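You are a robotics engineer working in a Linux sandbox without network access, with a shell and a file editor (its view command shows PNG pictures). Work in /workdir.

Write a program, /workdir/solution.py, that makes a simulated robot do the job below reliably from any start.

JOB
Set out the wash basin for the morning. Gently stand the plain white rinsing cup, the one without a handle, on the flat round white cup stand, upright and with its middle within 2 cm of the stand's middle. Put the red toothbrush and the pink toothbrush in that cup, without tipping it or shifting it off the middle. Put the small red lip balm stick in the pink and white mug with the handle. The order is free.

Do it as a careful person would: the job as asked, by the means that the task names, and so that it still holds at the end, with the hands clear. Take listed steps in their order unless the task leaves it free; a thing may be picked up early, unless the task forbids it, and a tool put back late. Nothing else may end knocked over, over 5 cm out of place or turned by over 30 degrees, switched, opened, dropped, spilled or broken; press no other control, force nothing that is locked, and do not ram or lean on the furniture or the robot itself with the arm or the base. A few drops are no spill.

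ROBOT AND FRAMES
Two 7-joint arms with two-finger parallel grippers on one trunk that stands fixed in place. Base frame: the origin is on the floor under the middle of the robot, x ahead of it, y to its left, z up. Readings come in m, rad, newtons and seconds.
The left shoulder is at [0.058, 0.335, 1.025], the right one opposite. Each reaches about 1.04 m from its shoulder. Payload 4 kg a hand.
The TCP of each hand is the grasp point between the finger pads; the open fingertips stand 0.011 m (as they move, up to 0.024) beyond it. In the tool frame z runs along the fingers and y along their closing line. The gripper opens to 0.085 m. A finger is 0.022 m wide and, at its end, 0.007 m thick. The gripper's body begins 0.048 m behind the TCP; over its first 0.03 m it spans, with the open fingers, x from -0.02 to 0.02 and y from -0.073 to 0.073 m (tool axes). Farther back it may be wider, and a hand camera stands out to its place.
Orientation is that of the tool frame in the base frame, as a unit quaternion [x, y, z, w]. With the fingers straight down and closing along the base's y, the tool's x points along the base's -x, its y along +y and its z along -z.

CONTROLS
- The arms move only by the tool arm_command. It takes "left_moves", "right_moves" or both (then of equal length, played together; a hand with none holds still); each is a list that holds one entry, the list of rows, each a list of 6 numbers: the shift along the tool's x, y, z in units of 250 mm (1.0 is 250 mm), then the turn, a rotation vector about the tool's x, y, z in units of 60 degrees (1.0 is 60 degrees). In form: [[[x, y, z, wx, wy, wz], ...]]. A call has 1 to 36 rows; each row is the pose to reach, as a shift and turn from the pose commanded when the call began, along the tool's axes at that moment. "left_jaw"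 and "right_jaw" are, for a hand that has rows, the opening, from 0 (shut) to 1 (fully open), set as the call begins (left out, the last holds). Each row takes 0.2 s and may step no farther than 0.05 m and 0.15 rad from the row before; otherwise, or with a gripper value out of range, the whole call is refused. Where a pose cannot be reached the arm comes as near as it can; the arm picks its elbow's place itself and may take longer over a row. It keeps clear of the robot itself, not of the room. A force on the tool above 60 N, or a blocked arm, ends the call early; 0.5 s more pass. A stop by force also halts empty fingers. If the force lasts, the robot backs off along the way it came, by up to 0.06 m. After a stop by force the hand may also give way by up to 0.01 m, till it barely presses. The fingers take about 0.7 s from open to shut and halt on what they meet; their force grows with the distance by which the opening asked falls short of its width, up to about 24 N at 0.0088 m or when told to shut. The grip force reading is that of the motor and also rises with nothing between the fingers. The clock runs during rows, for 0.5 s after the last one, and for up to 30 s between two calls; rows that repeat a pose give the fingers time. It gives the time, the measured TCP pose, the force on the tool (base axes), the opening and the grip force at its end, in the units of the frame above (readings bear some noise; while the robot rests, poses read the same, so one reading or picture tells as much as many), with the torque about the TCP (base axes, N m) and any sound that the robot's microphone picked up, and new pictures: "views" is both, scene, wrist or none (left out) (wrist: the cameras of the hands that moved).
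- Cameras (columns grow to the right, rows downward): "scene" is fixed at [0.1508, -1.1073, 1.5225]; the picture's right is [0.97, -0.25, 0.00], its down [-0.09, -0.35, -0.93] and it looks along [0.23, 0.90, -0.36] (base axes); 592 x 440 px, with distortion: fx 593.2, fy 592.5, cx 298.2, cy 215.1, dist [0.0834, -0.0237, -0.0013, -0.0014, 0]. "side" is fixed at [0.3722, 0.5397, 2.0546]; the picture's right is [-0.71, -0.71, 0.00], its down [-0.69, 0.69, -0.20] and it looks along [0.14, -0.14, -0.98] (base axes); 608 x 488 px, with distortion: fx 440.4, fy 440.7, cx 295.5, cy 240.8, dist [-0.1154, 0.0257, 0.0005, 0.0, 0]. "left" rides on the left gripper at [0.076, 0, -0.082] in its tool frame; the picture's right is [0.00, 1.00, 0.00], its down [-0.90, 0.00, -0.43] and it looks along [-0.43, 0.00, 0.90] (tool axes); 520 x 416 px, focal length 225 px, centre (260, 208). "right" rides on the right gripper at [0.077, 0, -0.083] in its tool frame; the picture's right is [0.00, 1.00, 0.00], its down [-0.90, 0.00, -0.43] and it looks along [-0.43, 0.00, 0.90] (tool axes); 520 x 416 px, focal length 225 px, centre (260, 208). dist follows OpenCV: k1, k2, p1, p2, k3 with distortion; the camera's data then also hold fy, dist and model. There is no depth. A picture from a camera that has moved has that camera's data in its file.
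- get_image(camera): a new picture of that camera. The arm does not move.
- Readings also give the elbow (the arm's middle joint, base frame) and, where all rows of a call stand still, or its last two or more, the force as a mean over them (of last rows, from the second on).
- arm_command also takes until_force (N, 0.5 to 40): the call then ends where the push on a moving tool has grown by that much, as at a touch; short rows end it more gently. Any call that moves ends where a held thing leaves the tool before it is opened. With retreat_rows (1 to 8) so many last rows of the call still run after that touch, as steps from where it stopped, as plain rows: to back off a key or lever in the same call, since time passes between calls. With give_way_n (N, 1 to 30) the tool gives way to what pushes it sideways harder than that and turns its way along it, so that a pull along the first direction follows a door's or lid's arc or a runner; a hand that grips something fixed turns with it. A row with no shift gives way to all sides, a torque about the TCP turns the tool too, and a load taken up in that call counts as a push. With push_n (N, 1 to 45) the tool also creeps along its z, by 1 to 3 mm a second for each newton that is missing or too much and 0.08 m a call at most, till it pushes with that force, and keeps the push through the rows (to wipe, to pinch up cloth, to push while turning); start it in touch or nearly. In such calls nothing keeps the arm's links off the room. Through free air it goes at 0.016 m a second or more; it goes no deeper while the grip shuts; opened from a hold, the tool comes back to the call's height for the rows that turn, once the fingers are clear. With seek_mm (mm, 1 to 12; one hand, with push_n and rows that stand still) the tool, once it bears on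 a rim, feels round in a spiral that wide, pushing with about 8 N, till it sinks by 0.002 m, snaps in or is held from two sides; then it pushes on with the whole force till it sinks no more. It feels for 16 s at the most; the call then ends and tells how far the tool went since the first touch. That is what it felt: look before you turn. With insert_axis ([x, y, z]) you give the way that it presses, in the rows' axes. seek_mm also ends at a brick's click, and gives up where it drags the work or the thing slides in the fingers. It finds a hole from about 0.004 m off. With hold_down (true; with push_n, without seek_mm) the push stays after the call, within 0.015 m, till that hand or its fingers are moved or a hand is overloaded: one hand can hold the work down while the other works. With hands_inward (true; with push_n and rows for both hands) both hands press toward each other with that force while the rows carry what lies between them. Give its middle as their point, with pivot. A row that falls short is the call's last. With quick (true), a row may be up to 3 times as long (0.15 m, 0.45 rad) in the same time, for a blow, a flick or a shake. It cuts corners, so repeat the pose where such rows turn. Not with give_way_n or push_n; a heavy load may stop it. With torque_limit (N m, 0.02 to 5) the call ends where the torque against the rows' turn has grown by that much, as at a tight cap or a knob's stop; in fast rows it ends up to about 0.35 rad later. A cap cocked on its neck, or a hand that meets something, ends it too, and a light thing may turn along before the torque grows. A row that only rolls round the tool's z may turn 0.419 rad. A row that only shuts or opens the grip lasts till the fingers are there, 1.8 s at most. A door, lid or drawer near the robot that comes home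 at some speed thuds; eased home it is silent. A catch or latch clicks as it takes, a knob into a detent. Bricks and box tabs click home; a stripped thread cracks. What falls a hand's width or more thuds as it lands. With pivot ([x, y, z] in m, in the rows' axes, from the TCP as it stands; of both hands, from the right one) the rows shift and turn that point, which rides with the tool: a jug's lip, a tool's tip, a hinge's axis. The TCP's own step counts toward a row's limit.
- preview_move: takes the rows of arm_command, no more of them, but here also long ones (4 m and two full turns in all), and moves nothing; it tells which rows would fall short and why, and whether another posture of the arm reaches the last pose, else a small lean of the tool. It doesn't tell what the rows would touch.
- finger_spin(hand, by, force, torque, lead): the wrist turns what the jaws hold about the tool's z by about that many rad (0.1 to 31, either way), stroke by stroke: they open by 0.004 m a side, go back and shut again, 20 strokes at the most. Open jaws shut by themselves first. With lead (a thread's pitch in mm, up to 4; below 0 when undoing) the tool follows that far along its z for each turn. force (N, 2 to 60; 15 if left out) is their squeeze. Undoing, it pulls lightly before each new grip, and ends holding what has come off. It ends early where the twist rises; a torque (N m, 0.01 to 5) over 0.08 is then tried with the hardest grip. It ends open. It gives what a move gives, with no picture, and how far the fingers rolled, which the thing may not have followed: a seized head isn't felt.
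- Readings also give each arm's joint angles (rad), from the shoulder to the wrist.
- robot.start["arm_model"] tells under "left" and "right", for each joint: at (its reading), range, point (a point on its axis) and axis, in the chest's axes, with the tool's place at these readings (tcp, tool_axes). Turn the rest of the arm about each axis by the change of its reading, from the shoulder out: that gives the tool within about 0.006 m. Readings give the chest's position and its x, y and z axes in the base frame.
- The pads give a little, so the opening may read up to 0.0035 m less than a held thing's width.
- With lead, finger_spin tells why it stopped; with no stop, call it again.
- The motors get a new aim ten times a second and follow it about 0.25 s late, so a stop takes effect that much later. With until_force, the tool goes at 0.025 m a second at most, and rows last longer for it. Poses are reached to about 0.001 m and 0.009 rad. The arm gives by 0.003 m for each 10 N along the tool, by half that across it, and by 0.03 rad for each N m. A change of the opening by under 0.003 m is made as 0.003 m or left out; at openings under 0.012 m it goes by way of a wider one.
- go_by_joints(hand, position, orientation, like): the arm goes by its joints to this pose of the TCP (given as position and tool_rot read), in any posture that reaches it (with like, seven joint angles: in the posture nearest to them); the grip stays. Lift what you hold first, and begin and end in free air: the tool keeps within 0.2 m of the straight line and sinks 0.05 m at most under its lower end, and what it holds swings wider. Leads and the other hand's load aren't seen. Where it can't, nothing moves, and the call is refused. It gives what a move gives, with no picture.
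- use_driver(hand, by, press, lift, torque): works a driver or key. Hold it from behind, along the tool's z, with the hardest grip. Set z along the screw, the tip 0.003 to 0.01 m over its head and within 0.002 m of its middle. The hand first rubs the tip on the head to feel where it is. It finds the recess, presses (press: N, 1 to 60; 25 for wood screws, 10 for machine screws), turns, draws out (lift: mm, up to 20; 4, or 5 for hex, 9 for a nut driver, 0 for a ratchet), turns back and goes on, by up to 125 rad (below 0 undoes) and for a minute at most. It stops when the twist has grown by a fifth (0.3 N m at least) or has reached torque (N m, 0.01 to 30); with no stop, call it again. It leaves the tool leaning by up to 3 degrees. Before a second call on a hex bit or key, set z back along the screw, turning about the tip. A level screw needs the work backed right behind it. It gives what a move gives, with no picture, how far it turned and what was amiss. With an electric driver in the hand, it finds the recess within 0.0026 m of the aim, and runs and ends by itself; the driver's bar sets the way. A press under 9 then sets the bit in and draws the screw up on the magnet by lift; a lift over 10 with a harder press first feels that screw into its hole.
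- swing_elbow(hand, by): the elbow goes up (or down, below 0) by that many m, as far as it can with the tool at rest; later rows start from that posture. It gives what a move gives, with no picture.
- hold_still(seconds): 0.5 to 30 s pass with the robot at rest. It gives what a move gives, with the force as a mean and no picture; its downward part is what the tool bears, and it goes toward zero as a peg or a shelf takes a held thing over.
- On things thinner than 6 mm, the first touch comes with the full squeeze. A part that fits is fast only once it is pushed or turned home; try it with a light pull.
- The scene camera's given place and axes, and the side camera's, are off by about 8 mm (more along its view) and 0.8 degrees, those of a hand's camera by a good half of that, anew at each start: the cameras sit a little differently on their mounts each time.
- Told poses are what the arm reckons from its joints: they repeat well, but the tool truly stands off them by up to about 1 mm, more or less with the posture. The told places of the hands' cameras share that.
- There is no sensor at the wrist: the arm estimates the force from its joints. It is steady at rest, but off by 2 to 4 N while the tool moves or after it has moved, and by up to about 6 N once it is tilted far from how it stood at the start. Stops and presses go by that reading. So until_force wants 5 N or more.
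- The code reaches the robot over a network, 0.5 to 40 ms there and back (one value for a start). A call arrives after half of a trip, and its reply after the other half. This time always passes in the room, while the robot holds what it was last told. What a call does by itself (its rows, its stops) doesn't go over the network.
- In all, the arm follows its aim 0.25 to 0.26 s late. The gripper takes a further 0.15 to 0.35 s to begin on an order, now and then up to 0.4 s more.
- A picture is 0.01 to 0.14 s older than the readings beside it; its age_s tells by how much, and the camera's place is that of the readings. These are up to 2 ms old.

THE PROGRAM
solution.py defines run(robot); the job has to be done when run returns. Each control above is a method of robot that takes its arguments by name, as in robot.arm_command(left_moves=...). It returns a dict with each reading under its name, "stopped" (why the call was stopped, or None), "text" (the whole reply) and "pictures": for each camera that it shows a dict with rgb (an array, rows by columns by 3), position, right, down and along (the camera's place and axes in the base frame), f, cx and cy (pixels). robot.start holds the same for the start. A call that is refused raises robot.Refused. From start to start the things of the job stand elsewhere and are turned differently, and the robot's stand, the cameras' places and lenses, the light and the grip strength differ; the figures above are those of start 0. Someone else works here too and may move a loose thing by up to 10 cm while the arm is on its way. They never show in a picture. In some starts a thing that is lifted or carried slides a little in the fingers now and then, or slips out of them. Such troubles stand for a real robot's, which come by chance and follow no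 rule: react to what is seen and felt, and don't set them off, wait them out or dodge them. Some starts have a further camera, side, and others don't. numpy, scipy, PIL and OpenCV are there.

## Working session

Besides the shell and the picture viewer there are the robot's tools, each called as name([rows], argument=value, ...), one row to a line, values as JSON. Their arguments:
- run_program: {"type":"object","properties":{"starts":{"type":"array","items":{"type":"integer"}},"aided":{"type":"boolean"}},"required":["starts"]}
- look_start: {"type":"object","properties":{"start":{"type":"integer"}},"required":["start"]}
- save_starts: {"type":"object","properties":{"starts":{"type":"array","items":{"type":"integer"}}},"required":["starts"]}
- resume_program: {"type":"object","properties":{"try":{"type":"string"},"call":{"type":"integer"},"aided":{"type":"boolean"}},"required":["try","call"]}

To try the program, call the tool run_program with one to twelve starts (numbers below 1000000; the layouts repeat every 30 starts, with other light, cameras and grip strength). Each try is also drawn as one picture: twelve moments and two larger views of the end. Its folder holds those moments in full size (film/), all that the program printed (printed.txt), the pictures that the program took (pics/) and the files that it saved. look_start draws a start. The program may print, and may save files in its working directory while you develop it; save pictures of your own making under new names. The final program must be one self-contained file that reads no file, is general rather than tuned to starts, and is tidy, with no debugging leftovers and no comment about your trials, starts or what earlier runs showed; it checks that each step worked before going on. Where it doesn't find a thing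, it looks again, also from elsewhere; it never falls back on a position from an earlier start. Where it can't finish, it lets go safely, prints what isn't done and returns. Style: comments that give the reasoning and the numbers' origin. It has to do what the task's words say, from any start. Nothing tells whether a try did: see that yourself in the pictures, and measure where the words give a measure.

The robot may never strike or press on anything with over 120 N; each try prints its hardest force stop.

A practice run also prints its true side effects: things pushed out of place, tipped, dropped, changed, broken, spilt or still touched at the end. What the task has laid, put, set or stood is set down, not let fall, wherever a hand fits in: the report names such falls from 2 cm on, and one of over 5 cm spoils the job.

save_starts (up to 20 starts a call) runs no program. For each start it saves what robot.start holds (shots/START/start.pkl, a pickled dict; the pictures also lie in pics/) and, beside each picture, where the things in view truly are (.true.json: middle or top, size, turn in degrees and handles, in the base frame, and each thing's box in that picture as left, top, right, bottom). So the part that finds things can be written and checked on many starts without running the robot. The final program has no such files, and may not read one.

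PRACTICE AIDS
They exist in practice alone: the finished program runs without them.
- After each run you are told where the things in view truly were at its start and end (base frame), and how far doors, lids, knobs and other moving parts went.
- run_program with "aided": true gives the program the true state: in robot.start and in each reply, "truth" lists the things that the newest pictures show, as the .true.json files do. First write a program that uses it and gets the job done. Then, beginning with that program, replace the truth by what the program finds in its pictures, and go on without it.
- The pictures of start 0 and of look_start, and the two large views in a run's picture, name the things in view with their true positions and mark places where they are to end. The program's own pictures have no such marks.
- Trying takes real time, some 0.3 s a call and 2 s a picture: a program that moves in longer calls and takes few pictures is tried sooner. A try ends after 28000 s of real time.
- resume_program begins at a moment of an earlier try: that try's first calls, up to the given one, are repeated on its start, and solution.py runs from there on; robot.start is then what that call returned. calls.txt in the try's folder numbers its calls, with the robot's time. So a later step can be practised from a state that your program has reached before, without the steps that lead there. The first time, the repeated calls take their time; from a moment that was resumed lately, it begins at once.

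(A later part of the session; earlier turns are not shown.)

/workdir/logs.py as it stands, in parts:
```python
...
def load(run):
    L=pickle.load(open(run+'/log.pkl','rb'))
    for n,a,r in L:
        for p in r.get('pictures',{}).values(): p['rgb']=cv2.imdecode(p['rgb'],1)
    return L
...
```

run_program(starts=[160,161,162,163,164,165,166,167,168,169,170,171], aided=false)

```text
start 160: the program ran to its end; ended at 219 s after 111 calls; force stops 0; side effects: none; picture: runs/014_start160/film.png
truly, at the start (base frame, m): rinsing cup middle [0.695, -0.605, 0.833], turned -90.0 degrees; cup stand middle [0.603, -0.505, 0.796], turned 180.0 degrees; toothbrush middle [0.751, -0.525, 0.885], turned 10.0 degrees; toothbrush middle [0.811, -0.455, 0.875], turned -90.0 degrees; lip balm stick middle [0.853, 0.2, 0.824], turned 140.0 degrees; gargling mug middle [0.749, 0.263, 0.82], turned 7.0 degrees; hand towel middle [0.523, -0.62, 1.028], its own corners [[0.577, -0.591, 0.791], [0.455, -0.616, 0.771], [0.455, -0.625, 0.836], [0.586, -0.633, 0.842]], 5% lying open; mirror heater switch middle [0.903, 0.078, 1.179], turned to -10.0 degrees (shut -10.0, open 10.0); mirror light switch middle [0.903, 0.078, 1.214], turned to -10.0 degrees (shut -10.0, open 10.0); soap bar middle [0.868, 0.1, 0.802], turned -70.0 degrees
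truly, at the end (base frame, m): rinsing cup middle [0.594, -0.504, 0.845], turned -91.0 degrees; cup stand middle [0.604, -0.505, 0.796], turned 179.0 degrees; toothbrush middle [0.613, -0.524, 0.882], turned 50.0 degrees; toothbrush middle [0.613, -0.49, 0.884], turned -56.0 degrees; lip balm stick middle [0.736, 0.262, 0.828], turned 140.0 degrees; gargling mug middle [0.749, 0.263, 0.82], turned 7.0 degrees; washer power button middle [0.324, 0.442, 0.98], slid to -0.0 (shut 0.0, open 0.003); tissue box middle [0.501, 0.532, 1.038], turned -76.0 degrees; flat tray middle [0.501, 0.537, 1.043], turned -76.0 degrees; hand towel middle [0.523, -0.62, 1.028], its own corners [[0.577, -0.591, 0.791], [0.455, -0.616, 0.771], [0.455, -0.625, 0.836], [0.586, -0.633, 0.842]], 5% lying open; washer start button middle [0.324, 0.502, 0.98], slid to -0.0 (shut 0.0, open 0.003); washer course button middle [0.339, 0.557, 0.993], slid to -0.0 (shut 0.0, open 0.003); toothbrush middle [0.813, -0.485, 0.875], turned -30.0 degrees; white toothbrush stand middle [0.75, -0.522, 0.812], turned -80.0 degrees; washer dry button middle [0.311, 0.557, 0.968], slid to -0.0 (shut 0.0, open 0.003); toothpaste tube middle [0.775, -0.568, 0.867], turned -100.0 degrees
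truly, parts that move: mirror heater switch turns from -10 (shut) to 10 (open) degrees: -10 at the start, -10 to -10 on the way, -10 at the end; mirror light switch turns from -10 (shut) to 10 (open) degrees: -10 at the start, -10 to -10 on the way, -10 at the end; washer power button slides from 0 (shut) to 3 (open) mm: -0 at the start, -0 to -0 on the way, -0 at the end; washer start button slides from 0 (shut) to 3 (open) mm: -0 at the start, -0 to -0 on the way, -0 at the end; washer course button slides from 0 (shut) to 3 (open) mm: -0 at the start, -0 to -0 on the way, -0 at the end; washer dry button slides from 0 (shut) to 3 (open) mm: -0 at the start, -0 to -0 on the way, -0 at the end; basin tap turns from 0 (shut) to 28 (open) degrees: -0 at the start, -0 to -0 on the way, -0 at the end; drain knob slides from 0 (shut) to 24 (open) mm: -0 at the start, -0 to -0 on the way, -0 at the end

start 161: the program ran to its end; ended at 213 s after 109 calls; force stops 0; side effects: none; picture: runs/014_start161/film.png
truly, at the start (base frame, m): rinsing cup middle [0.695, -0.605, 0.833], turned -90.0 degrees; cup stand middle [0.573, -0.528, 0.796], turned -90.0 degrees; toothbrush middle [0.751, -0.525, 0.885], turned 10.0 degrees; toothbrush middle [0.811, -0.455, 0.875], turned -90.0 degrees; lip balm stick middle [0.672, 0.209, 0.824], turned -53.0 degrees; gargling mug middle [0.765, 0.224, 0.82], turned -110.0 degrees; hand towel middle [0.523, -0.62, 1.028], its own corners [[0.577, -0.591, 0.791], [0.455, -0.616, 0.771], [0.455, -0.625, 0.836], [0.586, -0.633, 0.842]], 5% lying open; mirror heater switch middle [0.903, 0.078, 1.179], turned to -10.0 degrees (shut -10.0, open 10.0); mirror light switch middle [0.903, 0.078, 1.214], turned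 to -10.0 degrees (shut -10.0, open 10.0)
truly, at the end (base frame, m): rinsing cup middle [0.571, -0.534, 0.845], turned -92.0 degrees; cup stand middle [0.573, -0.528, 0.796], turned -90.0 degrees; toothbrush middle [0.59, -0.554, 0.882], turned 52.0 degrees; toothbrush middle [0.586, -0.517, 0.884], turned -48.0 degrees; lip balm stick middle [0.768, 0.235, 0.828], turned -53.0 degrees; gargling mug middle [0.765, 0.224, 0.82], turned -110.0 degrees; washer power button middle [0.324, 0.442, 0.98], slid to -0.0 (shut 0.0, open 0.003); tissue box middle [0.501, 0.532, 1.038], turned -76.0 degrees; flat tray middle [0.501, 0.537, 1.043], turned -76.0 degrees; hand towel middle [0.523, -0.62, 1.028], its own corners [[0.577, -0.591, 0.791], [0.455, -0.616, 0.771], [0.455, -0.625, 0.836], [0.586, -0.633, 0.842]], 5% lying open; washer start button middle [0.324, 0.502, 0.98], slid to -0.0 (shut 0.0, open 0.003); washer course button middle [0.339, 0.557, 0.993], slid to -0.0 (shut 0.0, open 0.003); toothbrush middle [0.813, -0.485, 0.875], turned -30.0 degrees; white toothbrush stand middle [0.75, -0.522, 0.812], turned -80.0 degrees; washer dry button middle [0.311, 0.557, 0.968], slid to -0.0 (shut 0.0, open 0.003); toothpaste tube middle [0.775, -0.568, 0.867], turned -100.0 degrees
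truly, parts that move: mirror heater switch turns from -10 (shut) to 10 (open) degrees: -10 at the start, -10 to -10 on the way, -10 at the end; mirror light switch turns from -10 (shut) to 10 (open) degrees: -10 at the start, -10 to -10 on the way, -10 at the end; washer power button slides from 0 (shut) to 3 (open) mm: -0 at the start, -0 to -0 on the way, -0 at the end; washer start button slides from 0 (shut) to 3 (open) mm: -0 at the start, -0 to -0 on the way, -0 at the end; washer course button slides from 0 (shut) to 3 (open) mm: -0 at the start, -0 to -0 on the way, -0 at the end; washer dry button slides from 0 (shut) to 3 (open) mm: -0 at the start, -0 to -0 on the way, -0 at the end; basin tap turns from 0 (shut) to 28 (open) degrees: -0 at the start, -0 to -0 on the way, -0 at the end; drain knob slides from 0 (shut) to 24 (open) mm: -0 at the start, -0 to -0 on the way, -0 at the end

start 162: the program ran to its end; ended at 211 s after 111 calls; force stops 0; side effects: none; picture: runs/014_start162/film.png
truly, at the start (base frame, m): rinsing cup middle [0.919, 0.134, 0.833], turned -45.0 degrees; cup stand middle [0.779, 0.102, 0.796], turned -45.0 degrees; toothbrush middle [0.902, 0.23, 0.885], turned 55.0 degrees; toothbrush middle [0.896, 0.323, 0.875], turned -45.0 degrees; lip balm stick middle [0.299, 0.783, 0.824], turned 125.0 degrees; gargling mug middle [0.291, 0.656, 0.82], turned -121.0 degrees; mirror heater switch middle [0.583, 0.764, 1.179], turned to -10.0 degrees (shut -10.0, open 10.0); mirror light switch middle [0.583, 0.764, 1.214], turned to -10.0 degrees (shut -10.0, open 10.0); hand towel middle [0.809, 0.002, 1.028], its own corners [[0.826, 0.061, 0.791], [0.757, -0.043, 0.771], [0.763, -0.05, 0.836],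 [0.862, 0.037, 0.842]], 5% lying open
truly, at the end (base frame, m): rinsing cup middle [0.784, 0.094, 0.845], turned -47.0 degrees; cup stand middle [0.779, 0.102, 0.796], turned -45.0 degrees; toothbrush middle [0.811, 0.098, 0.882], turned 101.0 degrees; toothbrush middle [0.785, 0.117, 0.884], turned -5.0 degrees; lip balm stick middle [0.297, 0.666, 0.828], turned 125.0 degrees; gargling mug middle [0.291, 0.656, 0.82], turned -121.0 degrees; hand towel middle [0.808, 0.002, 1.028], its own corners [[0.826, 0.061, 0.791], [0.757, -0.043, 0.771], [0.762, -0.05, 0.837], [0.86, 0.037, 0.841]], 5% lying open; toothbrush middle [0.918, 0.303, 0.875], turned 15.0 degrees; white toothbrush stand middle [0.899, 0.232, 0.812], turned -35.0 degrees; toothpaste tube middle [0.95, 0.217, 0.867], turned -55.0 degrees; clear toothbrush stand middle [0.907, 0.316, 0.82], turned -45.0 degrees; toothbrush middle [1.018, 0.244, 0.885], turned -5.0 degrees; basin tap middle [0.959, 0.429, 0.917], turned to -0.0 degrees (shut 0.0, open 28.0); tall toothbrush stand middle [1.018, 0.247, 0.825], turned -45.0 degrees; scalp brush middle [1.072, 0.344, 0.968], turned -45.0 degrees; drain knob middle [0.769, 0.627, 0.878], slid to -0.0 (shut 0.0, open 0.024)
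truly, parts that move: mirror heater switch turns from -10 (shut) to 10 (open) degrees: -10 at the start, -10 to -10 on the way, -10 at the end; mirror light switch turns from -10 (shut) to 10 (open) degrees: -10 at the start, -10 to -10 on the way, -10 at the end; drain knob slides from 0 (shut) to 24 (open) mm: -0 at the start, -0 to -0 on the way, -0 at the end; pop-up plug slides from 0 (shut) to 12 (open) mm: 12 at the start, 12 to 12 on the way, 12 at the end; basin tap turns from 0 (shut) to 28 (open) degrees: -0 at the start, -0 to -0 on the way, -0 at the end; right vanity door turns from 0 (shut) to 86 (open) degrees: 0 at the start, 0 to 0 on the way, 0 at the end; baby oil flip cap turns from 0 (shut) to 150 (open) degrees: -0 at the start, -0 to -0 on the way, -0 at the end; skin milk flip cap turns from 0 (shut) to 150 (open) degrees: -0 at the start, -0 to -0 on the way, -0 at the end

start 163: the program ran to its end; ended at 228 s after 118 calls; force stops 0; side effects: none; picture: runs/014_start163/film.png
truly, at the start (base frame, m): rinsing cup middle [0.745, -0.555, 0.833], turned -90.0 degrees; cup stand middle [0.607, -0.459, 0.796], turned 86.0 degrees; toothbrush middle [0.801, -0.476, 0.885], turned 10.0 degrees; toothbrush middle [0.861, -0.405, 0.875], turned -90.0 degrees; lip balm stick middle [0.936, 0.217, 0.824], turned -18.0 degrees; gargling mug middle [0.635, 0.323, 0.82], turned -97.0 degrees; hand towel middle [0.573, -0.571, 1.028], its own corners [[0.627, -0.541, 0.791], [0.505, -0.566, 0.771], [0.505, -0.575, 0.836], [0.636, -0.583, 0.842]], 5% lying open; mirror heater switch middle [0.953, 0.128, 1.179], turned to -10.0 degrees (shut -10.0, open 10.0); mirror light switch middle [0.953, 0.128, 1.214], turned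 to -10.0 degrees (shut -10.0, open 10.0)
truly, at the end (base frame, m): rinsing cup middle [0.609, -0.448, 0.845], turned -77.0 degrees; cup stand middle [0.607, -0.459, 0.796], turned 86.0 degrees; toothbrush middle [0.627, -0.469, 0.882], turned 37.0 degrees; toothbrush middle [0.598, -0.473, 0.883], turned -100.0 degrees; lip balm stick middle [0.636, 0.335, 0.828], turned -4.0 degrees; gargling mug middle [0.635, 0.323, 0.82], turned -97.0 degrees; washer power button middle [0.374, 0.492, 0.98], slid to -0.0 (shut 0.0, open 0.003); hand towel middle [0.573, -0.571, 1.028], its own corners [[0.627, -0.541, 0.791], [0.505, -0.566, 0.771], [0.505, -0.575, 0.836], [0.636, -0.583, 0.842]], 5% lying open; washer start button middle [0.374, 0.552, 0.98], slid to -0.0 (shut 0.0, open 0.003); toothbrush middle [0.863, -0.435, 0.875], turned -30.0 degrees; tissue box middle [0.551, 0.582, 1.038], turned -76.0 degrees; white toothbrush stand middle [0.8, -0.472, 0.812], turned -80.0 degrees; flat tray middle [0.552, 0.587, 1.043], turned -76.0 degrees; washer course button middle [0.39, 0.607, 0.993], slid to -0.0 (shut 0.0, open 0.003); toothpaste tube middle [0.825, -0.518, 0.867], turned -100.0 degrees; clear toothbrush stand middle [0.865, -0.418, 0.82], turned -90.0 degrees
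truly, parts that move: mirror heater switch turns from -10 (shut) to 10 (open) degrees: -10 at the start, -10 to -10 on the way, -10 at the end; mirror light switch turns from -10 (shut) to 10 (open) degrees: -10 at the start, -10 to -10 on the way, -10 at the end; washer power button slides from 0 (shut) to 3 (open) mm: -0 at the start, -0 to -0 on the way, -0 at the end; washer start button slides from 0 (shut) to 3 (open) mm: -0 at the start, -0 to -0 on the way, -0 at the end; washer course button slides from 0 (shut) to 3 (open) mm: -0 at the start, -0 to -0 on the way, -0 at the end; washer dry button slides from 0 (shut) to 3 (open) mm: -0 at the start, -0 to -0 on the way, -0 at the end; basin tap turns from 0 (shut) to 28 (open) degrees: -0 at the start, -0 to -0 on the way, -0 at the end; drain knob slides from 0 (shut) to 24 (open) mm: -0 at the start, -0 to -0 on the way, -0 at the end
Setback with the rinsing cup: the rinsing cup is no longer where it was

start 164: the program ran to its end; ended at 271 s after 132 calls; force stops 0; side effects: none; picture: runs/014_start164/film.png
truly, at the start (base frame, m): rinsing cup middle [0.919, 0.205, 0.833], turned -45.0 degrees; cup stand middle [0.768, 0.197, 0.796], turned 55.0 degrees; toothbrush middle [0.902, 0.301, 0.885], turned 55.0 degrees; toothbrush middle [0.896, 0.393, 0.875], turned -45.0 degrees; lip balm stick middle [0.408, 0.91, 0.824], turned -93.0 degrees; gargling mug middle [0.309, 0.841, 0.82], turned 9.0 degrees; mirror heater switch middle [0.583, 0.835, 1.179], turned to -10.0 degrees (shut -10.0, open 10.0); mirror light switch middle [0.583, 0.835, 1.214], turned to -10.0 degrees (shut -10.0, open 10.0); rolled hand towel middle [0.616, -0.657, 0.875], turned -41.0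 degrees
truly, at the end (base frame, m): rinsing cup middle [0.774, 0.205, 0.845], turned -47.0 degrees; cup stand middle [0.768, 0.197, 0.796], turned 55.0 degrees; toothbrush middle [0.801, 0.202, 0.882], turned 87.0 degrees; toothbrush middle [0.772, 0.188, 0.883], turned -67.0 degrees; lip balm stick middle [0.299, 0.841, 0.828], turned -63.0 degrees; gargling mug middle [0.309, 0.841, 0.82], turned 9.0 degrees; hand towel middle [0.809, 0.073, 1.028], its own corners [[0.826, 0.132, 0.791], [0.757, 0.028, 0.771], [0.763, 0.021, 0.836], [0.862, 0.108, 0.842]], 5% lying open; toothbrush middle [0.918, 0.373, 0.875], turned 15.0 degrees; white toothbrush stand middle [0.899, 0.303, 0.812], turned -35.0 degrees; toothpaste tube middle [0.95, 0.288, 0.867], turned -55.0 degrees; clear toothbrush stand middle [0.907, 0.387, 0.82], turned -45.0 degrees; toothbrush middle [1.018, 0.315, 0.885], turned -5.0 degrees; basin tap middle [0.959, 0.499, 0.917], turned to -0.0 degrees (shut 0.0, open 28.0); tall toothbrush stand middle [1.018, 0.318, 0.825], turned -45.0 degrees; rolled hand towel middle [0.616, -0.657, 0.875], turned -41.0 degrees; scalp brush middle [1.072, 0.415, 0.968], turned -45.0 degrees
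truly, parts that move: mirror heater switch turns from -10 (shut) to 10 (open) degrees: -10 at the start, -10 to -10 on the way, -10 at the end; mirror light switch turns from -10 (shut) to 10 (open) degrees: -10 at the start, -10 to -10 on the way, -10 at the end; drain knob slides from 0 (shut) to 24 (open) mm: -0 at the start, -0 to -0 on the way, -0 at the end; pop-up plug slides from 0 (shut) to 12 (open) mm: 12 at the start, 12 to 12 on the way, 12 at the end; basin tap turns from 0 (shut) to 28 (open) degrees: -0 at the start, -0 to -0 on the way, -0 at the end; washer power button slides from 0 (shut) to 3 (open) mm: -0 at the start, -0 to -0 on the way, -0 at the end; washer start button slides from 0 (shut) to 3 (open) mm: -0 at the start, -0 to -0 on the way, -0 at the end; washer course button slides from 0 (shut) to 3 (open) mm: -0 at the start, -0 to -0 on the way, -0 at the end

start 165: the program ran to its end; ended at 267 s after 129 calls; force stops 0; side effects: none; picture: runs/014_start165/film.png
truly, at the start (base frame, m): rinsing cup middle [0.881, 0.138, 0.833], turned -42.0 degrees; cup stand middle [0.779, 0.102, 0.796], turned -45.0 degrees; toothbrush middle [0.902, 0.23, 0.885], turned 55.0 degrees; toothbrush middle [0.895, 0.323, 0.875], turned -45.0 degrees; lip balm stick middle [0.401, 0.9, 0.824], turned -97.0 degrees; gargling mug middle [0.328, 0.686, 0.82], turned -16.0 degrees; mirror heater switch middle [0.583, 0.765, 1.179], turned to -10.0 degrees (shut -10.0, open 10.0); mirror light switch middle [0.583, 0.765, 1.214], turned to -10.0 degrees (shut -10.0, open 10.0); hand towel middle [0.809, 0.002, 1.028], its own corners [[0.826, 0.062, 0.791], [0.757, -0.043, 0.771], [0.763, -0.049, 0.836], [0.862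, 0.037, 0.842]], 5% lying open
truly, at the end (base frame, m): rinsing cup middle [0.788, 0.093, 0.845], turned -37.0 degrees; cup stand middle [0.779, 0.102, 0.796], turned -45.0 degrees; toothbrush middle [0.815, 0.093, 0.882], turned 90.0 degrees; toothbrush middle [0.766, 0.084, 0.879], turned 13.0 degrees; lip balm stick middle [0.318, 0.69, 0.828], turned -67.0 degrees; gargling mug middle [0.328, 0.686, 0.82], turned -16.0 degrees; hand towel middle [0.809, 0.002, 1.028], its own corners [[0.826, 0.062, 0.791], [0.757, -0.043, 0.772], [0.764, -0.049, 0.836], [0.862, 0.038, 0.842]], 5% lying open; toothbrush middle [0.918, 0.303, 0.875], turned 15.0 degrees; white toothbrush stand middle [0.899, 0.232, 0.812], turned -35.0 degrees; toothpaste tube middle [0.95, 0.217, 0.867], turned -55.0 degrees; clear toothbrush stand middle [0.907, 0.316, 0.82], turned -45.0 degrees; toothbrush middle [1.018, 0.244, 0.885], turned -5.0 degrees; basin tap middle [0.959, 0.429, 0.917], turned to -0.0 degrees (shut 0.0, open 28.0); tall toothbrush stand middle [1.018, 0.248, 0.825], turned -45.0 degrees; scalp brush middle [1.071, 0.344, 0.968], turned -45.0 degrees; drain knob middle [0.768, 0.628, 0.878], slid to -0.0 (shut 0.0, open 0.024)
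truly, parts that move: mirror heater switch turns from -10 (shut) to 10 (open) degrees: -10 at the start, -10 to -10 on the way, -10 at the end; mirror light switch turns from -10 (shut) to 10 (open) degrees: -10 at the start, -10 to -10 on the way, -10 at the end; basin tap turns from 0 (shut) to 28 (open) degrees: -0 at the start, -0 to -0 on the way, -0 at the end; drain knob slides from 0 (shut) to 24 (open) mm: -0 at the start, -0 to -0 on the way, -0 at the end; pop-up plug slides from 0 (shut) to 12 (open) mm: 12 at the start, 12 to 12 on the way, 12 at the end; right vanity door turns from 0 (shut) to 86 (open) degrees: 0 at the start, 0 to 0 on the way, 0 at the end; washer power button slides from 0 (shut) to 3 (open) mm: -0 at the start, -0 to -0 on the way, -0 at the end; washer start button slides from 0 (shut) to 3 (open) mm: -0 at the start, -0 to -0 on the way, -0 at the end

start 166: the program ran to its end; ended at 218 s after 111 calls; force stops 0; side effects: none; picture: runs/014_start166/film.png
truly, at the start (base frame, m): rinsing cup middle [0.919, 0.135, 0.833], turned -45.0 degrees; cup stand middle [0.774, 0.099, 0.796], turned 138.0 degrees; toothbrush middle [0.902, 0.23, 0.885], turned 55.0 degrees; toothbrush middle [0.895, 0.323, 0.875], turned -45.0 degrees; lip balm stick middle [0.442, 0.772, 0.824], turned -51.0 degrees; gargling mug middle [0.269, 0.712, 0.82], turned 64.0 degrees; mirror heater switch middle [0.583, 0.765, 1.179], turned to -10.0 degrees (shut -10.0, open 10.0); mirror light switch middle [0.583, 0.765, 1.214], turned to -10.0 degrees (shut -10.0, open 10.0); hand towel middle [0.809, 0.002, 1.028], its own corners [[0.826, 0.062, 0.791], [0.757, -0.043, 0.771], [0.763, -0.049, 0.836], [0.862,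 0.037, 0.842]], 5% lying open; drain knob middle [0.768, 0.628, 0.878], slid to -0.0 (shut 0.0, open 0.024); soap bar middle [0.543, 0.755, 0.802], turned -25.0 degrees
truly, at the end (base frame, m): rinsing cup middle [0.768, 0.107, 0.845], turned -45.0 degrees; cup stand middle [0.774, 0.099, 0.796], turned 138.0 degrees; toothbrush middle [0.794, 0.098, 0.882], turned 67.0 degrees; toothbrush middle [0.782, 0.126, 0.884], turned -46.0 degrees; lip balm stick middle [0.263, 0.702, 0.828], turned -11.0 degrees; gargling mug middle [0.269, 0.712, 0.82], turned 64.0 degrees; hand towel middle [0.809, 0.002, 1.028], its own corners [[0.826, 0.062, 0.791], [0.757, -0.043, 0.771], [0.763, -0.049, 0.836], [0.862, 0.037, 0.842]], 5% lying open; toothbrush middle [0.918, 0.303, 0.875], turned 15.0 degrees; white toothbrush stand middle [0.899, 0.232, 0.812], turned -35.0 degrees; toothpaste tube middle [0.95, 0.217, 0.867], turned -55.0 degrees; clear toothbrush stand middle [0.907, 0.316, 0.82], turned -45.0 degrees; toothbrush middle [1.018, 0.244, 0.885], turned -5.0 degrees; basin tap middle [0.959, 0.429, 0.917], turned to -0.0 degrees (shut 0.0, open 28.0); tall toothbrush stand middle [1.018, 0.248, 0.825], turned -45.0 degrees; scalp brush middle [1.071, 0.344, 0.968], turned -45.0 degrees; drain knob middle [0.768, 0.628, 0.878], slid to -0.0 (shut 0.0, open 0.024)
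truly, parts that move: mirror heater switch turns from -10 (shut) to 10 (open) degrees: -10 at the start, -10 to -10 on the way, -10 at the end; mirror light switch turns from -10 (shut) to 10 (open) degrees: -10 at the start, -10 to -10 on the way, -10 at the end; drain knob slides from 0 (shut) to 24 (open) mm: -0 at the start, -0 to -0 on the way, -0 at the end; pop-up plug slides from 0 (shut) to 12 (open) mm: 12 at the start, 12 to 12 on the way, 12 at the end; basin tap turns from 0 (shut) to 28 (open) degrees: -0 at the start, -0 to -0 on the way, -0 at the end; right vanity door turns from 0 (shut) to 86 (open) degrees: 0 at the start, 0 to 0 on the way, 0 at the end; washer power button slides from 0 (shut) to 3 (open) mm: -0 at the start, -0 to -0 on the way, -0 at the end; washer start button slides from 0 (shut) to 3 (open) mm: -0 at the start, -0 to -0 on the way, -0 at the end

start 167: the program ran to its end; ended at 211 s after 106 calls; force stops 0; side effects: none; picture: runs/014_start167/film.png
truly, at the start (base frame, m): rinsing cup middle [0.919, 0.134, 0.833], turned -45.0 degrees; cup stand middle [0.771, 0.118, 0.796], turned -24.0 degrees; toothbrush middle [0.902, 0.23, 0.885], turned 55.0 degrees; toothbrush middle [0.896, 0.323, 0.875], turned -45.0 degrees; lip balm stick middle [0.445, 0.779, 0.824], turned -170.0 degrees; gargling mug middle [0.326, 0.743, 0.82], turned -81.0 degrees; rolled hand towel middle [0.616, -0.728, 0.875], turned -41.0 degrees; mirror heater switch middle [0.583, 0.764, 1.179], turned to -10.0 degrees (shut -10.0, open 10.0); mirror light switch middle [0.583, 0.764, 1.214], turned to -10.0 degrees (shut -10.0, open 10.0); hot towel cabinet door middle [0.801, -0.687, 0.993], turned to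 0.0 degrees (shut 0.0, open 100.0); rolled hand towel middle [0.661, -0.767, 0.875], turned -41.0 degrees; bamboo tray middle [0.661, -0.767, 0.859], turned -41.0 degrees; hot towel cabinet middle [0.877, -0.608, 0.965], turned -45.0 degrees; rolled hand towel middle [0.706, -0.807, 0.875], turned -41.0 degrees
truly, at the end (base frame, m): rinsing cup middle [0.779, 0.112, 0.845], turned -47.0 degrees; cup stand middle [0.771, 0.118, 0.796], turned -24.0 degrees; toothbrush middle [0.805, 0.104, 0.882], turned 71.0 degrees; toothbrush middle [0.794, 0.13, 0.884], turned -47.0 degrees; lip balm stick middle [0.325, 0.755, 0.828], turned -140.0 degrees; gargling mug middle [0.326, 0.743, 0.82], turned -81.0 degrees; hand towel middle [0.809, 0.002, 1.028], its own corners [[0.826, 0.061, 0.791], [0.757, -0.043, 0.771], [0.763, -0.05, 0.836], [0.862, 0.037, 0.842]], 5% lying open; toothbrush middle [0.918, 0.303, 0.875], turned 15.0 degrees; white toothbrush stand middle [0.899, 0.232, 0.812], turned -35.0 degrees; toothpaste tube middle [0.95, 0.217, 0.867], turned -55.0 degrees; clear toothbrush stand middle [0.907, 0.316, 0.82], turned -45.0 degrees; rolled hand towel middle [0.616, -0.728, 0.875], turned -41.0 degrees; toothbrush middle [1.018, 0.244, 0.885], turned -5.0 degrees; basin tap middle [0.959, 0.429, 0.917], turned to -0.0 degrees (shut 0.0, open 28.0); hot towel cabinet door middle [0.801, -0.687, 0.993], turned to 0.0 degrees (shut 0.0, open 100.0); tall toothbrush stand middle [1.018, 0.247, 0.825], turned -45.0 degrees
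truly, parts that move: mirror heater switch turns from -10 (shut) to 10 (open) degrees: -10 at the start, -10 to -10 on the way, -10 at the end; mirror light switch turns from -10 (shut) to 10 (open) degrees: -10 at the start, -10 to -10 on the way, -10 at the end; hot towel cabinet door turns from 0 (shut) to 100 (open) degrees: 0 at the start, 0 to 0 on the way, 0 at the end; drain knob slides from 0 (shut) to 24 (open) mm: -0 at the start, -0 to -0 on the way, -0 at the end; pop-up plug slides from 0 (shut) to 12 (open) mm: 12 at the start, 12 to 12 on the way, 12 at the end; basin tap turns from 0 (shut) to 28 (open) degrees: -0 at the start, -0 to -0 on the way, -0 at the end; washer power button slides from 0 (shut) to 3 (open) mm: -0 at the start, -0 to -0 on the way, -0 at the end

start 168: the program ran to its end; ended at 208 s after 105 calls; force stops 0; side effects: none; picture: runs/014_start168/film.png
truly, at the start (base frame, m): rinsing cup middle [0.99, 0.134, 0.833], turned -45.0 degrees; cup stand middle [0.85, 0.102, 0.796], turned -45.0 degrees; toothbrush middle [0.973, 0.23, 0.885], turned 55.0 degrees; toothbrush middle [0.966, 0.323, 0.875], turned -45.0 degrees; lip balm stick middle [0.371, 0.824, 0.824], turned 144.0 degrees; gargling mug middle [0.437, 0.698, 0.82], turned -162.0 degrees; mirror heater switch middle [0.654, 0.764, 1.179], turned to -10.0 degrees (shut -10.0, open 10.0); mirror light switch middle [0.654, 0.764, 1.214], turned to -10.0 degrees (shut -10.0, open 10.0); rolled hand towel middle [0.687, -0.728, 0.875], turned -41.0 degrees; rolled hand towel middle [0.732, -0.767, 0.875], turned -41.0 degrees; hot towel cabinet door middle [0.871, -0.687, 0.993], turned to 0.0 degrees (shut 0.0, open 100.0);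 bamboo tray middle [0.732, -0.767, 0.859], turned -41.0 degrees; soap bar middle [0.614, 0.755, 0.802], turned -25.0 degrees
truly, at the end (base frame, m): rinsing cup middle [0.858, 0.092, 0.845], turned -47.0 degrees; cup stand middle [0.85, 0.102, 0.796], turned -45.0 degrees; toothbrush middle [0.883, 0.094, 0.885], turned 53.0 degrees; toothbrush middle [0.845, 0.065, 0.883], turned -27.0 degrees; lip balm stick middle [0.45, 0.701, 0.828], turned 148.0 degrees; gargling mug middle [0.437, 0.698, 0.82], turned -162.0 degrees; hand towel middle [0.879, 0.002, 1.028], its own corners [[0.897, 0.061, 0.791], [0.828, -0.043, 0.771], [0.834, -0.05, 0.837], [0.931, 0.037, 0.842]], 5% lying open; toothbrush middle [0.989, 0.303, 0.875], turned 15.0 degrees; white toothbrush stand middle [0.97, 0.232, 0.812], turned -35.0 degrees; toothpaste tube middle [1.02, 0.217, 0.867], turned -55.0 degrees; clear toothbrush stand middle [0.978, 0.316, 0.82], turned -45.0 degrees; toothbrush middle [1.089, 0.244, 0.885], turned -5.0 degrees; basin tap middle [1.03, 0.429, 0.917], turned to -0.0 degrees (shut 0.0, open 28.0); rolled hand towel middle [0.687, -0.728, 0.875], turned -41.0 degrees; tall toothbrush stand middle [1.089, 0.247, 0.825], turned -45.0 degrees; rolled hand towel middle [0.732, -0.767, 0.875], turned -41.0 degrees
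truly, parts that move: mirror heater switch turns from -10 (shut) to 10 (open) degrees: -10 at the start, -10 to -10 on the way, -10 at the end; mirror light switch turns from -10 (shut) to 10 (open) degrees: -10 at the start, -10 to -10 on the way, -10 at the end; hot towel cabinet door turns from 0 (shut) to 100 (open) degrees: 0 at the start, 0 to 0 on the way, 0 at the end; drain knob slides from 0 (shut) to 24 (open) mm: -0 at the start, -0 to -0 on the way, -0 at the end; pop-up plug slides from 0 (shut) to 12 (open) mm: 12 at the start, 12 to 12 on the way, 12 at the end; basin tap turns from 0 (shut) to 28 (open) degrees: -0 at the start, -0 to -0 on the way, -0 at the end; washer power button slides from 0 (shut) to 3 (open) mm: -0 at the start, -0 to -0 on the way, -0 at the end

start 169: the program ran to its end; ended at 257 s after 123 calls; force stops 0; side effects: none; picture: runs/014_start169/film.png
truly, at the start (base frame, m): rinsing cup middle [0.919, 0.205, 0.833], turned -45.0 degrees; cup stand middle [0.766, 0.195, 0.796], turned 32.0 degrees; toothbrush middle [0.902, 0.301, 0.885], turned 55.0 degrees; toothbrush middle [0.896, 0.393, 0.875], turned -45.0 degrees; lip balm stick middle [0.449, 0.897, 0.824], turned 113.0 degrees; gargling mug middle [0.305, 0.73, 0.82], turned 17.0 degrees; rolled hand towel middle [0.616, -0.657, 0.875], turned -41.0 degrees
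truly, at the end (base frame, m): rinsing cup middle [0.774, 0.2, 0.845], turned -49.0 degrees; cup stand middle [0.766, 0.195, 0.796], turned 32.0 degrees; toothbrush middle [0.801, 0.198, 0.882], turned 93.0 degrees; toothbrush middle [0.782, 0.221, 0.884], turned -25.0 degrees; lip balm stick middle [0.295, 0.723, 0.828], turned 178.0 degrees; gargling mug middle [0.305, 0.73, 0.82], turned 17.0 degrees; hand towel middle [0.809, 0.073, 1.028], its own corners [[0.826, 0.132, 0.791], [0.757, 0.028, 0.771], [0.763, 0.021, 0.836], [0.862, 0.108, 0.842]], 5% lying open; toothbrush middle [0.918, 0.373, 0.875], turned 15.0 degrees; white toothbrush stand middle [0.899, 0.303, 0.812], turned -35.0 degrees; toothpaste tube middle [0.95, 0.288, 0.867], turned -55.0 degrees; clear toothbrush stand middle [0.907, 0.387, 0.82], turned -45.0 degrees; toothbrush middle [1.018, 0.315, 0.885], turned -5.0 degrees; basin tap middle [0.959, 0.499, 0.917], turned to -0.0 degrees (shut 0.0, open 28.0); tall toothbrush stand middle [1.018, 0.318, 0.825], turned -45.0 degrees; rolled hand towel middle [0.616, -0.657, 0.875], turned -41.0 degrees; scalp brush middle [1.072, 0.415, 0.968], turned -45.0 degrees
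truly, parts that move: basin tap turns from 0 (shut) to 28 (open) degrees: -0 at the start, -0 to -0 on the way, -0 at the end; drain knob slides from 0 (shut) to 24 (open) mm: -0 at the start, -0 to -0 on the way, -0 at the end; pop-up plug slides from 0 (shut) to 12 (open) mm: 12 at the start, 12 to 12 on the way, 12 at the end; right vanity door turns from 0 (shut) to 86 (open) degrees: 0 at the start, 0 to 0 on the way, 0 at the end; mirror heater switch turns from -10 (shut) to 10 (open) degrees: -10 at the start, -10 to -10 on the way, -10 at the end; mirror light switch turns from -10 (shut) to 10 (open) degrees: -10 at the start, -10 to -10 on the way, -10 at the end; washer power button slides from 0 (shut) to 3 (open) mm: -0 at the start, -0 to -0 on the way, -0 at the end; washer start button slides from 0 (shut) to 3 (open) mm: -0 at the start, -0 to -0 on the way, -0 at the end

start 170: the program ran to its end; ended at 223 s after 117 calls; force stops 0; side effects: none; picture: runs/014_start170/film.png
truly, at the start (base frame, m): rinsing cup middle [0.795, -0.505, 0.833], turned -90.0 degrees; cup stand middle [0.671, -0.413, 0.796], turned 159.0 degrees; toothbrush middle [0.851, -0.425, 0.885], turned 10.0 degrees; toothbrush middle [0.911, -0.355, 0.875], turned -90.0 degrees; lip balm stick middle [0.871, 0.42, 0.824], turned -3.0 degrees; gargling mug middle [0.988, 0.311, 0.82], turned -176.0 degrees; hand towel middle [0.623, -0.52, 1.028], its own corners [[0.677, -0.491, 0.791], [0.555, -0.516, 0.771], [0.555, -0.525, 0.836], [0.686, -0.533, 0.842]], 5% lying open; hot towel cabinet door middle [0.13, -1.002, 0.993], turned to 0.0 degrees (shut 0.0, open 100.0); hot towel cabinet middle [0.24, -1.0, 0.965], turned -90.0 degrees
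truly, at the end (base frame, m): rinsing cup middle [0.663, -0.407, 0.845], turned -92.0 degrees; cup stand middle [0.671, -0.413, 0.796], turned 159.0 degrees; toothbrush middle [0.68, -0.429, 0.882], turned 42.0 degrees; toothbrush middle [0.682, -0.396, 0.884], turned -68.0 degrees; lip balm stick middle [0.997, 0.311, 0.828], turned -38.0 degrees; gargling mug middle [0.988, 0.311, 0.82], turned -176.0 degrees; hand towel middle [0.623, -0.52, 1.028], its own corners [[0.677, -0.491, 0.791], [0.555, -0.516, 0.771], [0.555, -0.525, 0.836], [0.686, -0.533, 0.842]], 5% lying open; washer power button middle [0.424, 0.542, 0.98], slid to -0.0 (shut 0.0, open 0.003); toothbrush middle [0.913, -0.385, 0.875], turned -30.0 degrees; white toothbrush stand middle [0.85, -0.422, 0.812], turned -80.0 degrees; toothpaste tube middle [0.875, -0.468, 0.867], turned -100.0 degrees; clear toothbrush stand middle [0.915, -0.368, 0.82], turned -90.0 degrees; tissue box middle [0.601, 0.632, 1.038], turned -76.0 degrees; toothbrush middle [0.942, -0.497, 0.885], turned -50.0 degrees; basin tap middle [1.031, -0.325, 0.917], turned to -0.0 degrees (shut 0.0, open 28.0); flat tray middle [0.601, 0.637, 1.043], turned -76.0 degrees
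truly, parts that move: hot towel cabinet door turns from 0 (shut) to 100 (open) degrees: 0 at the start, 0 to 0 on the way, 0 at the end; washer power button slides from 0 (shut) to 3 (open) mm: -0 at the start, -0 to -0 on the way, -0 at the end; basin tap turns from 0 (shut) to 28 (open) degrees: -0 at the start, -0 to -0 on the way, -0 at the end; drain knob slides from 0 (shut) to 24 (open) mm: -0 at the start, -0 to -0 on the way, -0 at the end; mirror heater switch turns from -10 (shut) to 10 (open) degrees: -10 at the start, -10 to -10 on the way, -10 at the end; mirror light switch turns from -10 (shut) to 10 (open) degrees: -10 at the start, -10 to -10 on the way, -10 at the end; pop-up plug slides from 0 (shut) to 12 (open) mm: 12 at the start, 12 to 12 on the way, 12 at the end; skin milk flip cap turns from 0 (shut) to 150 (open) degrees: -0 at the start, -0 to -0 on the way, -0 at the end
Setback with the rinsing cup: the rinsing cup is no longer where it was

start 171: the program ran to its end; ended at 232 s after 117 calls; force stops 0; side effects: none; picture: runs/014_start171/film.png
truly, at the start (base frame, m): rinsing cup middle [0.915, 0.18, 0.833], turned -49.0 degrees; cup stand middle [0.814, 0.138, 0.796], turned -45.0 degrees; toothbrush middle [0.938, 0.266, 0.885], turned 55.0 degrees; toothbrush middle [0.931, 0.359, 0.875], turned -45.0 degrees; lip balm stick middle [0.44, 0.715, 0.824], turned -120.0 degrees; gargling mug middle [0.301, 0.784, 0.82], turned -151.0 degrees; rolled hand towel middle [0.651, -0.692, 0.875], turned -41.0 degrees; rolled hand towel middle [0.697, -0.732, 0.875], turned -41.0 degrees; hot towel cabinet door middle [0.836, -0.651, 0.993], turned to 0.0 degrees (shut 0.0, open 100.0); bamboo tray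 middle [0.697, -0.732, 0.859], turned -41.0 degrees; rolled hand towel middle [0.742, -0.771, 0.875], turned -41.0 degrees; hot towel cabinet middle [0.912, -0.572, 0.965], turned -45.0 degrees
truly, at the end (base frame, m): rinsing cup middle [0.821, 0.131, 0.845], turned -47.0 degrees; cup stand middle [0.814, 0.138, 0.796], turned -45.0 degrees; toothbrush middle [0.847, 0.122, 0.883], turned 57.0 degrees; toothbrush middle [0.827, 0.152, 0.884], turned -1.0 degrees; lip balm stick middle [0.309, 0.79, 0.828], turned -95.0 degrees; gargling mug middle [0.301, 0.784, 0.82], turned -151.0 degrees; hand towel middle [0.844, 0.038, 1.028], its own corners [[0.861, 0.097, 0.791], [0.792, -0.007, 0.771], [0.799, -0.014, 0.836], [0.897, 0.073, 0.842]], 5% lying open; toothbrush middle [0.953, 0.339, 0.875], turned 15.0 degrees; white toothbrush stand middle [0.935, 0.268, 0.812], turned -35.0 degrees; toothpaste tube middle [0.985, 0.253, 0.867], turned -55.0 degrees; clear toothbrush stand middle [0.942, 0.352, 0.82], turned -45.0 degrees; rolled hand towel middle [0.651, -0.692, 0.875], turned -41.0 degrees; toothbrush middle [1.053, 0.28, 0.885], turned -5.0 degrees; basin tap middle [0.994, 0.464, 0.917], turned to -0.0 degrees (shut 0.0, open 28.0); rolled hand towel middle [0.697, -0.732, 0.875], turned -41.0 degrees; hot towel cabinet door middle [0.836, -0.651, 0.993], turned to 0.0 degrees (shut 0.0, open 100.0)
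truly, parts that move: hot towel cabinet door turns from 0 (shut) to 100 (open) degrees: 0 at the start, 0 to 0 on the way, 0 at the end; mirror heater switch turns from -10 (shut) to 10 (open) degrees: -10 at the start, -10 to -10 on the way, -10 at the end; mirror light switch turns from -10 (shut) to 10 (open) degrees: -10 at the start, -10 to -10 on the way, -10 at the end; drain knob slides from 0 (shut) to 24 (open) mm: -0 at the start, -0 to -0 on the way, -0 at the end; basin tap turns from 0 (shut) to 28 (open) degrees: -0 at the start, -0 to -0 on the way, -0 at the end; pop-up plug slides from 0 (shut) to 12 (open) mm: 12 at the start, 12 to 12 on the way, 12 at the end; washer power button slides from 0 (shut) to 3 (open) mm: -0 at the start, -0 to -0 on the way, -0 at the end; washer start button slides from 0 (shut) to 3 (open) mm: -0 at the start, -0 to -0 on the way, -0 at the end
```

```bash
cd /workdir && python3 - <<'EOF'
import numpy as np
D={160:((.594,-.504,.845),(.604,-.505,179),(.613,-.524,.882),(.613,-.49,.884),(.736,.262,.828),(.749,.263,7)),
161:((.571,-.534,.845),(.573,-.528,-90),(.59,-.554,.882),(.586,-.517,.884),(.768,.235,.828),(.765,.224,-110)),
162:((.784,.094,.845),(.779,.102,-45),(.811,.098,.882),(.785,.117,.884),(.297,.666,.828),(.291,.656,-121)),
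163:((.609,-.448,.845),(.607,-.459,86),(.627,-.469,.882),(.598,-.473,.883),(.636,.335,.828),(.635,.323,-97)),
164:((.774,.205,.845),(.768,.197,55),(.801,.202,.882),(.772,.188,.883),(.299,.841,.828),(.309,.841,9)),
165:((.788,.093,.845),(.779,.102,-45),(.815,.093,.882),(.766,.084,.879),(.318,.69,.828),(.328,.686,-16)),
166:((.768,.107,.845),(.774,.099,138),(.794,.098,.882),(.782,.126,.884),(.263,.702,.828),(.269,.712,64)),
167:((.779,.112,.845),(.771,.118,-24),(.805,.104,.882),(.794,.13,.884),(.325,.755,.828),(.326,.743,-81)),
168:((.858,.092,.845),(.85,.102,-45),(.883,.094,.885),(.845,.065,.883),(.45,.701,.828),(.437,.698,-162)),
169:((.774,.2,.845),(.766,.195,32),(.801,.198,.882),(.782,.221,.884),(.295,.723,.828),(.305,.73,17)),
170:((.663,-.407,.845),(.671,-.413,159),(.68,-.429,.882),(.682,-.396,.884),(.997,.311,.828),(.988,.311,-176)),
171:((.821,.131,.845),(.814,.138,-45),(.847,.122,.883),(.827,.152,.884),(.309,.79,.828),(.301,.784,-151))}
d=lambda a:np.array([np.cos(np.radians(a)),np.sin(np.radians(a))])
print('start cup-disc cup-toldmiddle red-cup pink-cup balm-mug (mm)')
for s,(c,st,r,p,b,m) in D.items():
    c=np.array(c[:2]); n=lambda v:round(1000*np.linalg.norm(v),1)
    print(s,n(c-st[:2]-.0095*d(st[2])),n(c-st[:2]),n(c-r[:2]),n(c-p[:2]),n(np.array(b[:2])-m[:2]+.0125*d(m[2])))
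EOF
for s in $(seq 160 171); do echo "$s: $(cat runs/014_start$s/printed.txt | tr '\n' '|') $(grep -ci 'thud' runs/014_start$s/calls.txt)"; done; ls runs/014_start165 runs/014_start165/pics runs/014_start165/film; md5sum solution.py
```

```text
start cup-disc cup-toldmiddle red-cup pink-cup balm-mug (mm)
160 1.0 10.0 27.6 23.6 0.8
161 4.0 6.3 27.6 22.7 1.5
162 2.1 9.4 27.3 23.0 0.8
163 2.0 11.2 27.7 27.3 0.7
164 0.6 10.0 27.2 17.1 3.1
165 3.2 12.7 27.0 23.8 2.1
166 2.0 10.0 27.5 23.6 1.3
167 2.2 10.0 27.2 23.4 1.0
168 3.5 12.8 25.1 30.0 1.4
169 0.1 9.4 27.1 22.5 3.9
170 2.7 10.0 27.8 22.0 3.6
171 0.4 9.9 27.5 21.8 2.9
160:  0
161:  0
162:  0
163: Setback with the rinsing cup: the rinsing cup is no longer where it was| 0
164:  0
165:  0
166:  0
167:  0
168:  0
169:  0
170: Setback with the rinsing cup: the rinsing cup is no longer where it was| 0
171:  0
runs/014_start165:
calls.txt
film
film.png
pics
printed.txt
solution.py

runs/014_start165/film:
00_0s.png
01_20s.png
02_39s.png
03_55s.png
04_71s.png
05_88s.png
06_104s.png
07_126s.png
08_154s.png
09_184s.png
10_224s.png
11_267s.png

runs/014_start165/pics:
000_left.json
000_left.png
000_right.json
000_right.png
000_scene.json
000_scene.png
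000_side.json
000_side.png
010_left.json
010_left.png
012_left.json
012_left.png
015_left.json
015_left.png
024_left.json
024_left.png
027_left.json
027_left.png
034_left.json
034_left.png
042_left.json
042_left.png
053_left.json
053_left.png
059_left.json
059_left.png
062_left.json
062_left.png
064_left.json
064_left.png
071_left.json
071_left.png
080_left.json
080_left.png
082_left.json
082_left.png
085_left.json
085_left.png
087_left.json
087_left.png
089_left.json
089_left.png
096_left.json
096_left.png
104_left.json
104_left.png
107_left.json
107_left.png
109_left.json
109_left.png
115_left.json
115_left.png
117_left.json
117_left.png
119_left.json
119_left.png
129_left.json
129_left.png
131_left.json
131_left.png
137_left.json
137_left.png
145_left.json
145_left.png
147_left.json
147_left.png
149_left.json
149_left.png
151_left.json
151_left.png
154_left.json
154_left.png
160_left.json
160_left.png
e95a715bc355fae80a5eadfae6a025ee  solution.py
```

View /workdir/runs/014_start165/film.png

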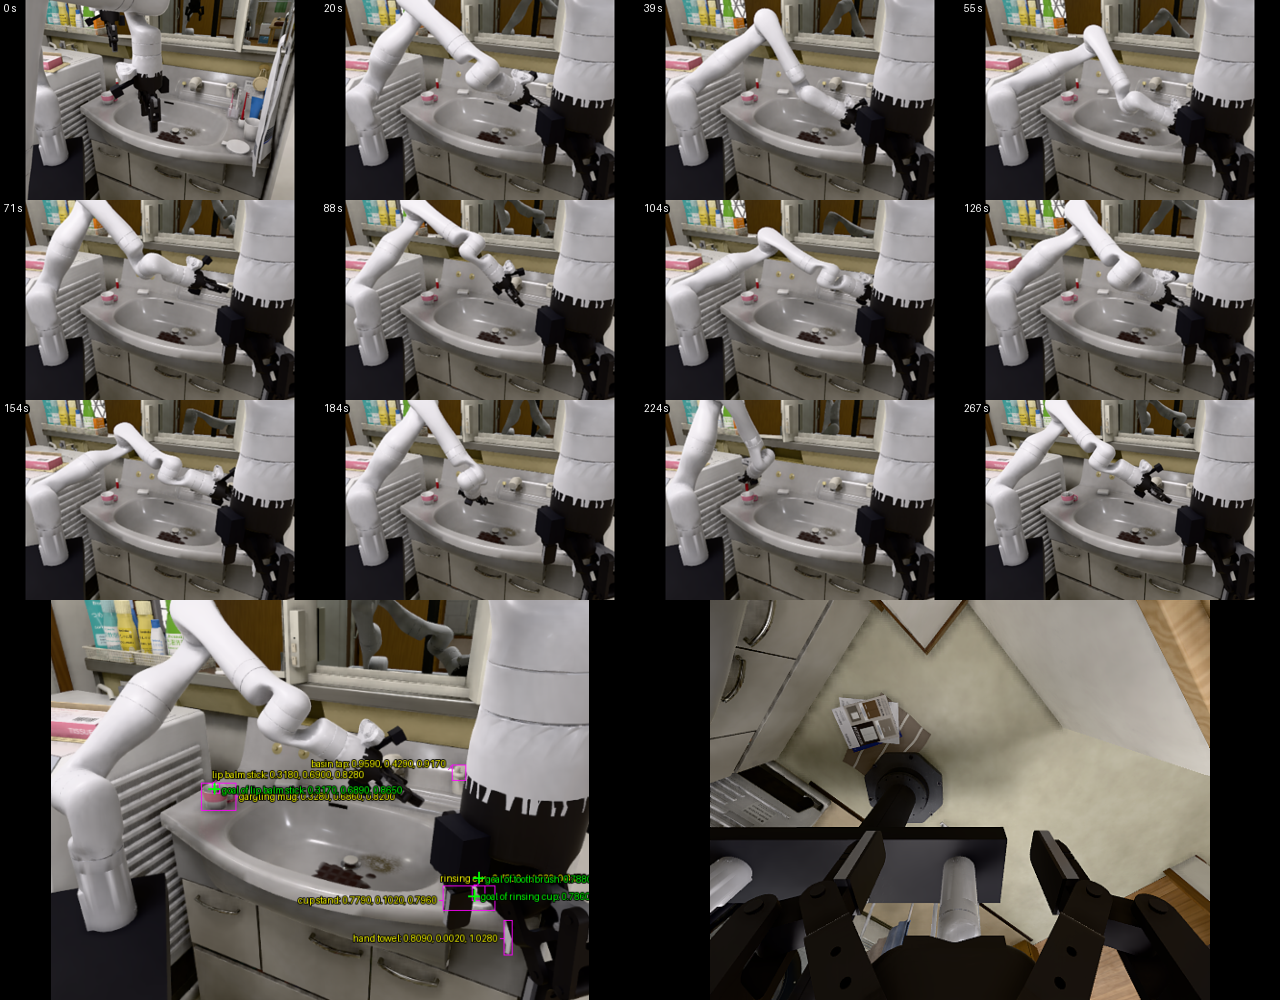

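```bash
cd /workdir && python3 - <<'EOF'
import glob, json, cv2, numpy as np
cup={160:(.594,-.504),161:(.571,-.534),162:(.784,.094),163:(.609,-.448),164:(.774,.205),165:(.788,.093),166:(.768,.107),167:(.779,.112),168:(.858,.092),169:(.774,.2),170:(.663,-.407),171:(.821,.131)}
mug={160:(.736,.262),161:(.768,.235),162:(.297,.666),163:(.636,.335),164:(.299,.841),165:(.318,.69),166:(.263,.702),167:(.325,.755),168:(.45,.701),169:(.295,.723),170:(.997,.311),171:(.309,.79)}
def crop(s,p,half,maxd):
    for f in sorted(glob.glob(f'runs/014_start{s}/pics/*_[lr]*.json'))[::-1]:
        c=json.load(open(f)); d=np.array(p)-c['position']
        z=d@np.array(c['along'])
        if z<0.1 or np.linalg.norm(d)>maxd: continue
        u=c['cx']+c['f']*(d@np.array(c['right']))/z; v=c['cy']+c['f']*(d@np.array(c['down']))/z
        if not(60<u<460 and 30<v<300): continue
        im=cv2.imread(f[:-5]+'.png'); h=half*c['f']/z; k=320/(2*h)
        o=cv2.warpAffine(im,np.array([[k,0,160-k*u],[0,k,160-k*v]]),(320,320),flags=cv2.INTER_CUBIC)
        cv2.putText(o,f'{s} '+f.split('/')[-1][:-5],(4,16),0,.5,(0,255,255),1); return o
    return np.zeros((320,320,3),np.uint8)
for name,T,z,half in(('cups',cup,.88,.125),('mugs',mug,.83,.065)):
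    t=[crop(s,(*T[s],z),half,.45) for s in T]
    cv2.imwrite(f'/tmp/end_{name}.png',np.vstack([np.hstack(t[i:i+4]) for i in(0,4,8)]))
EOF
```

```text
(no output)
```

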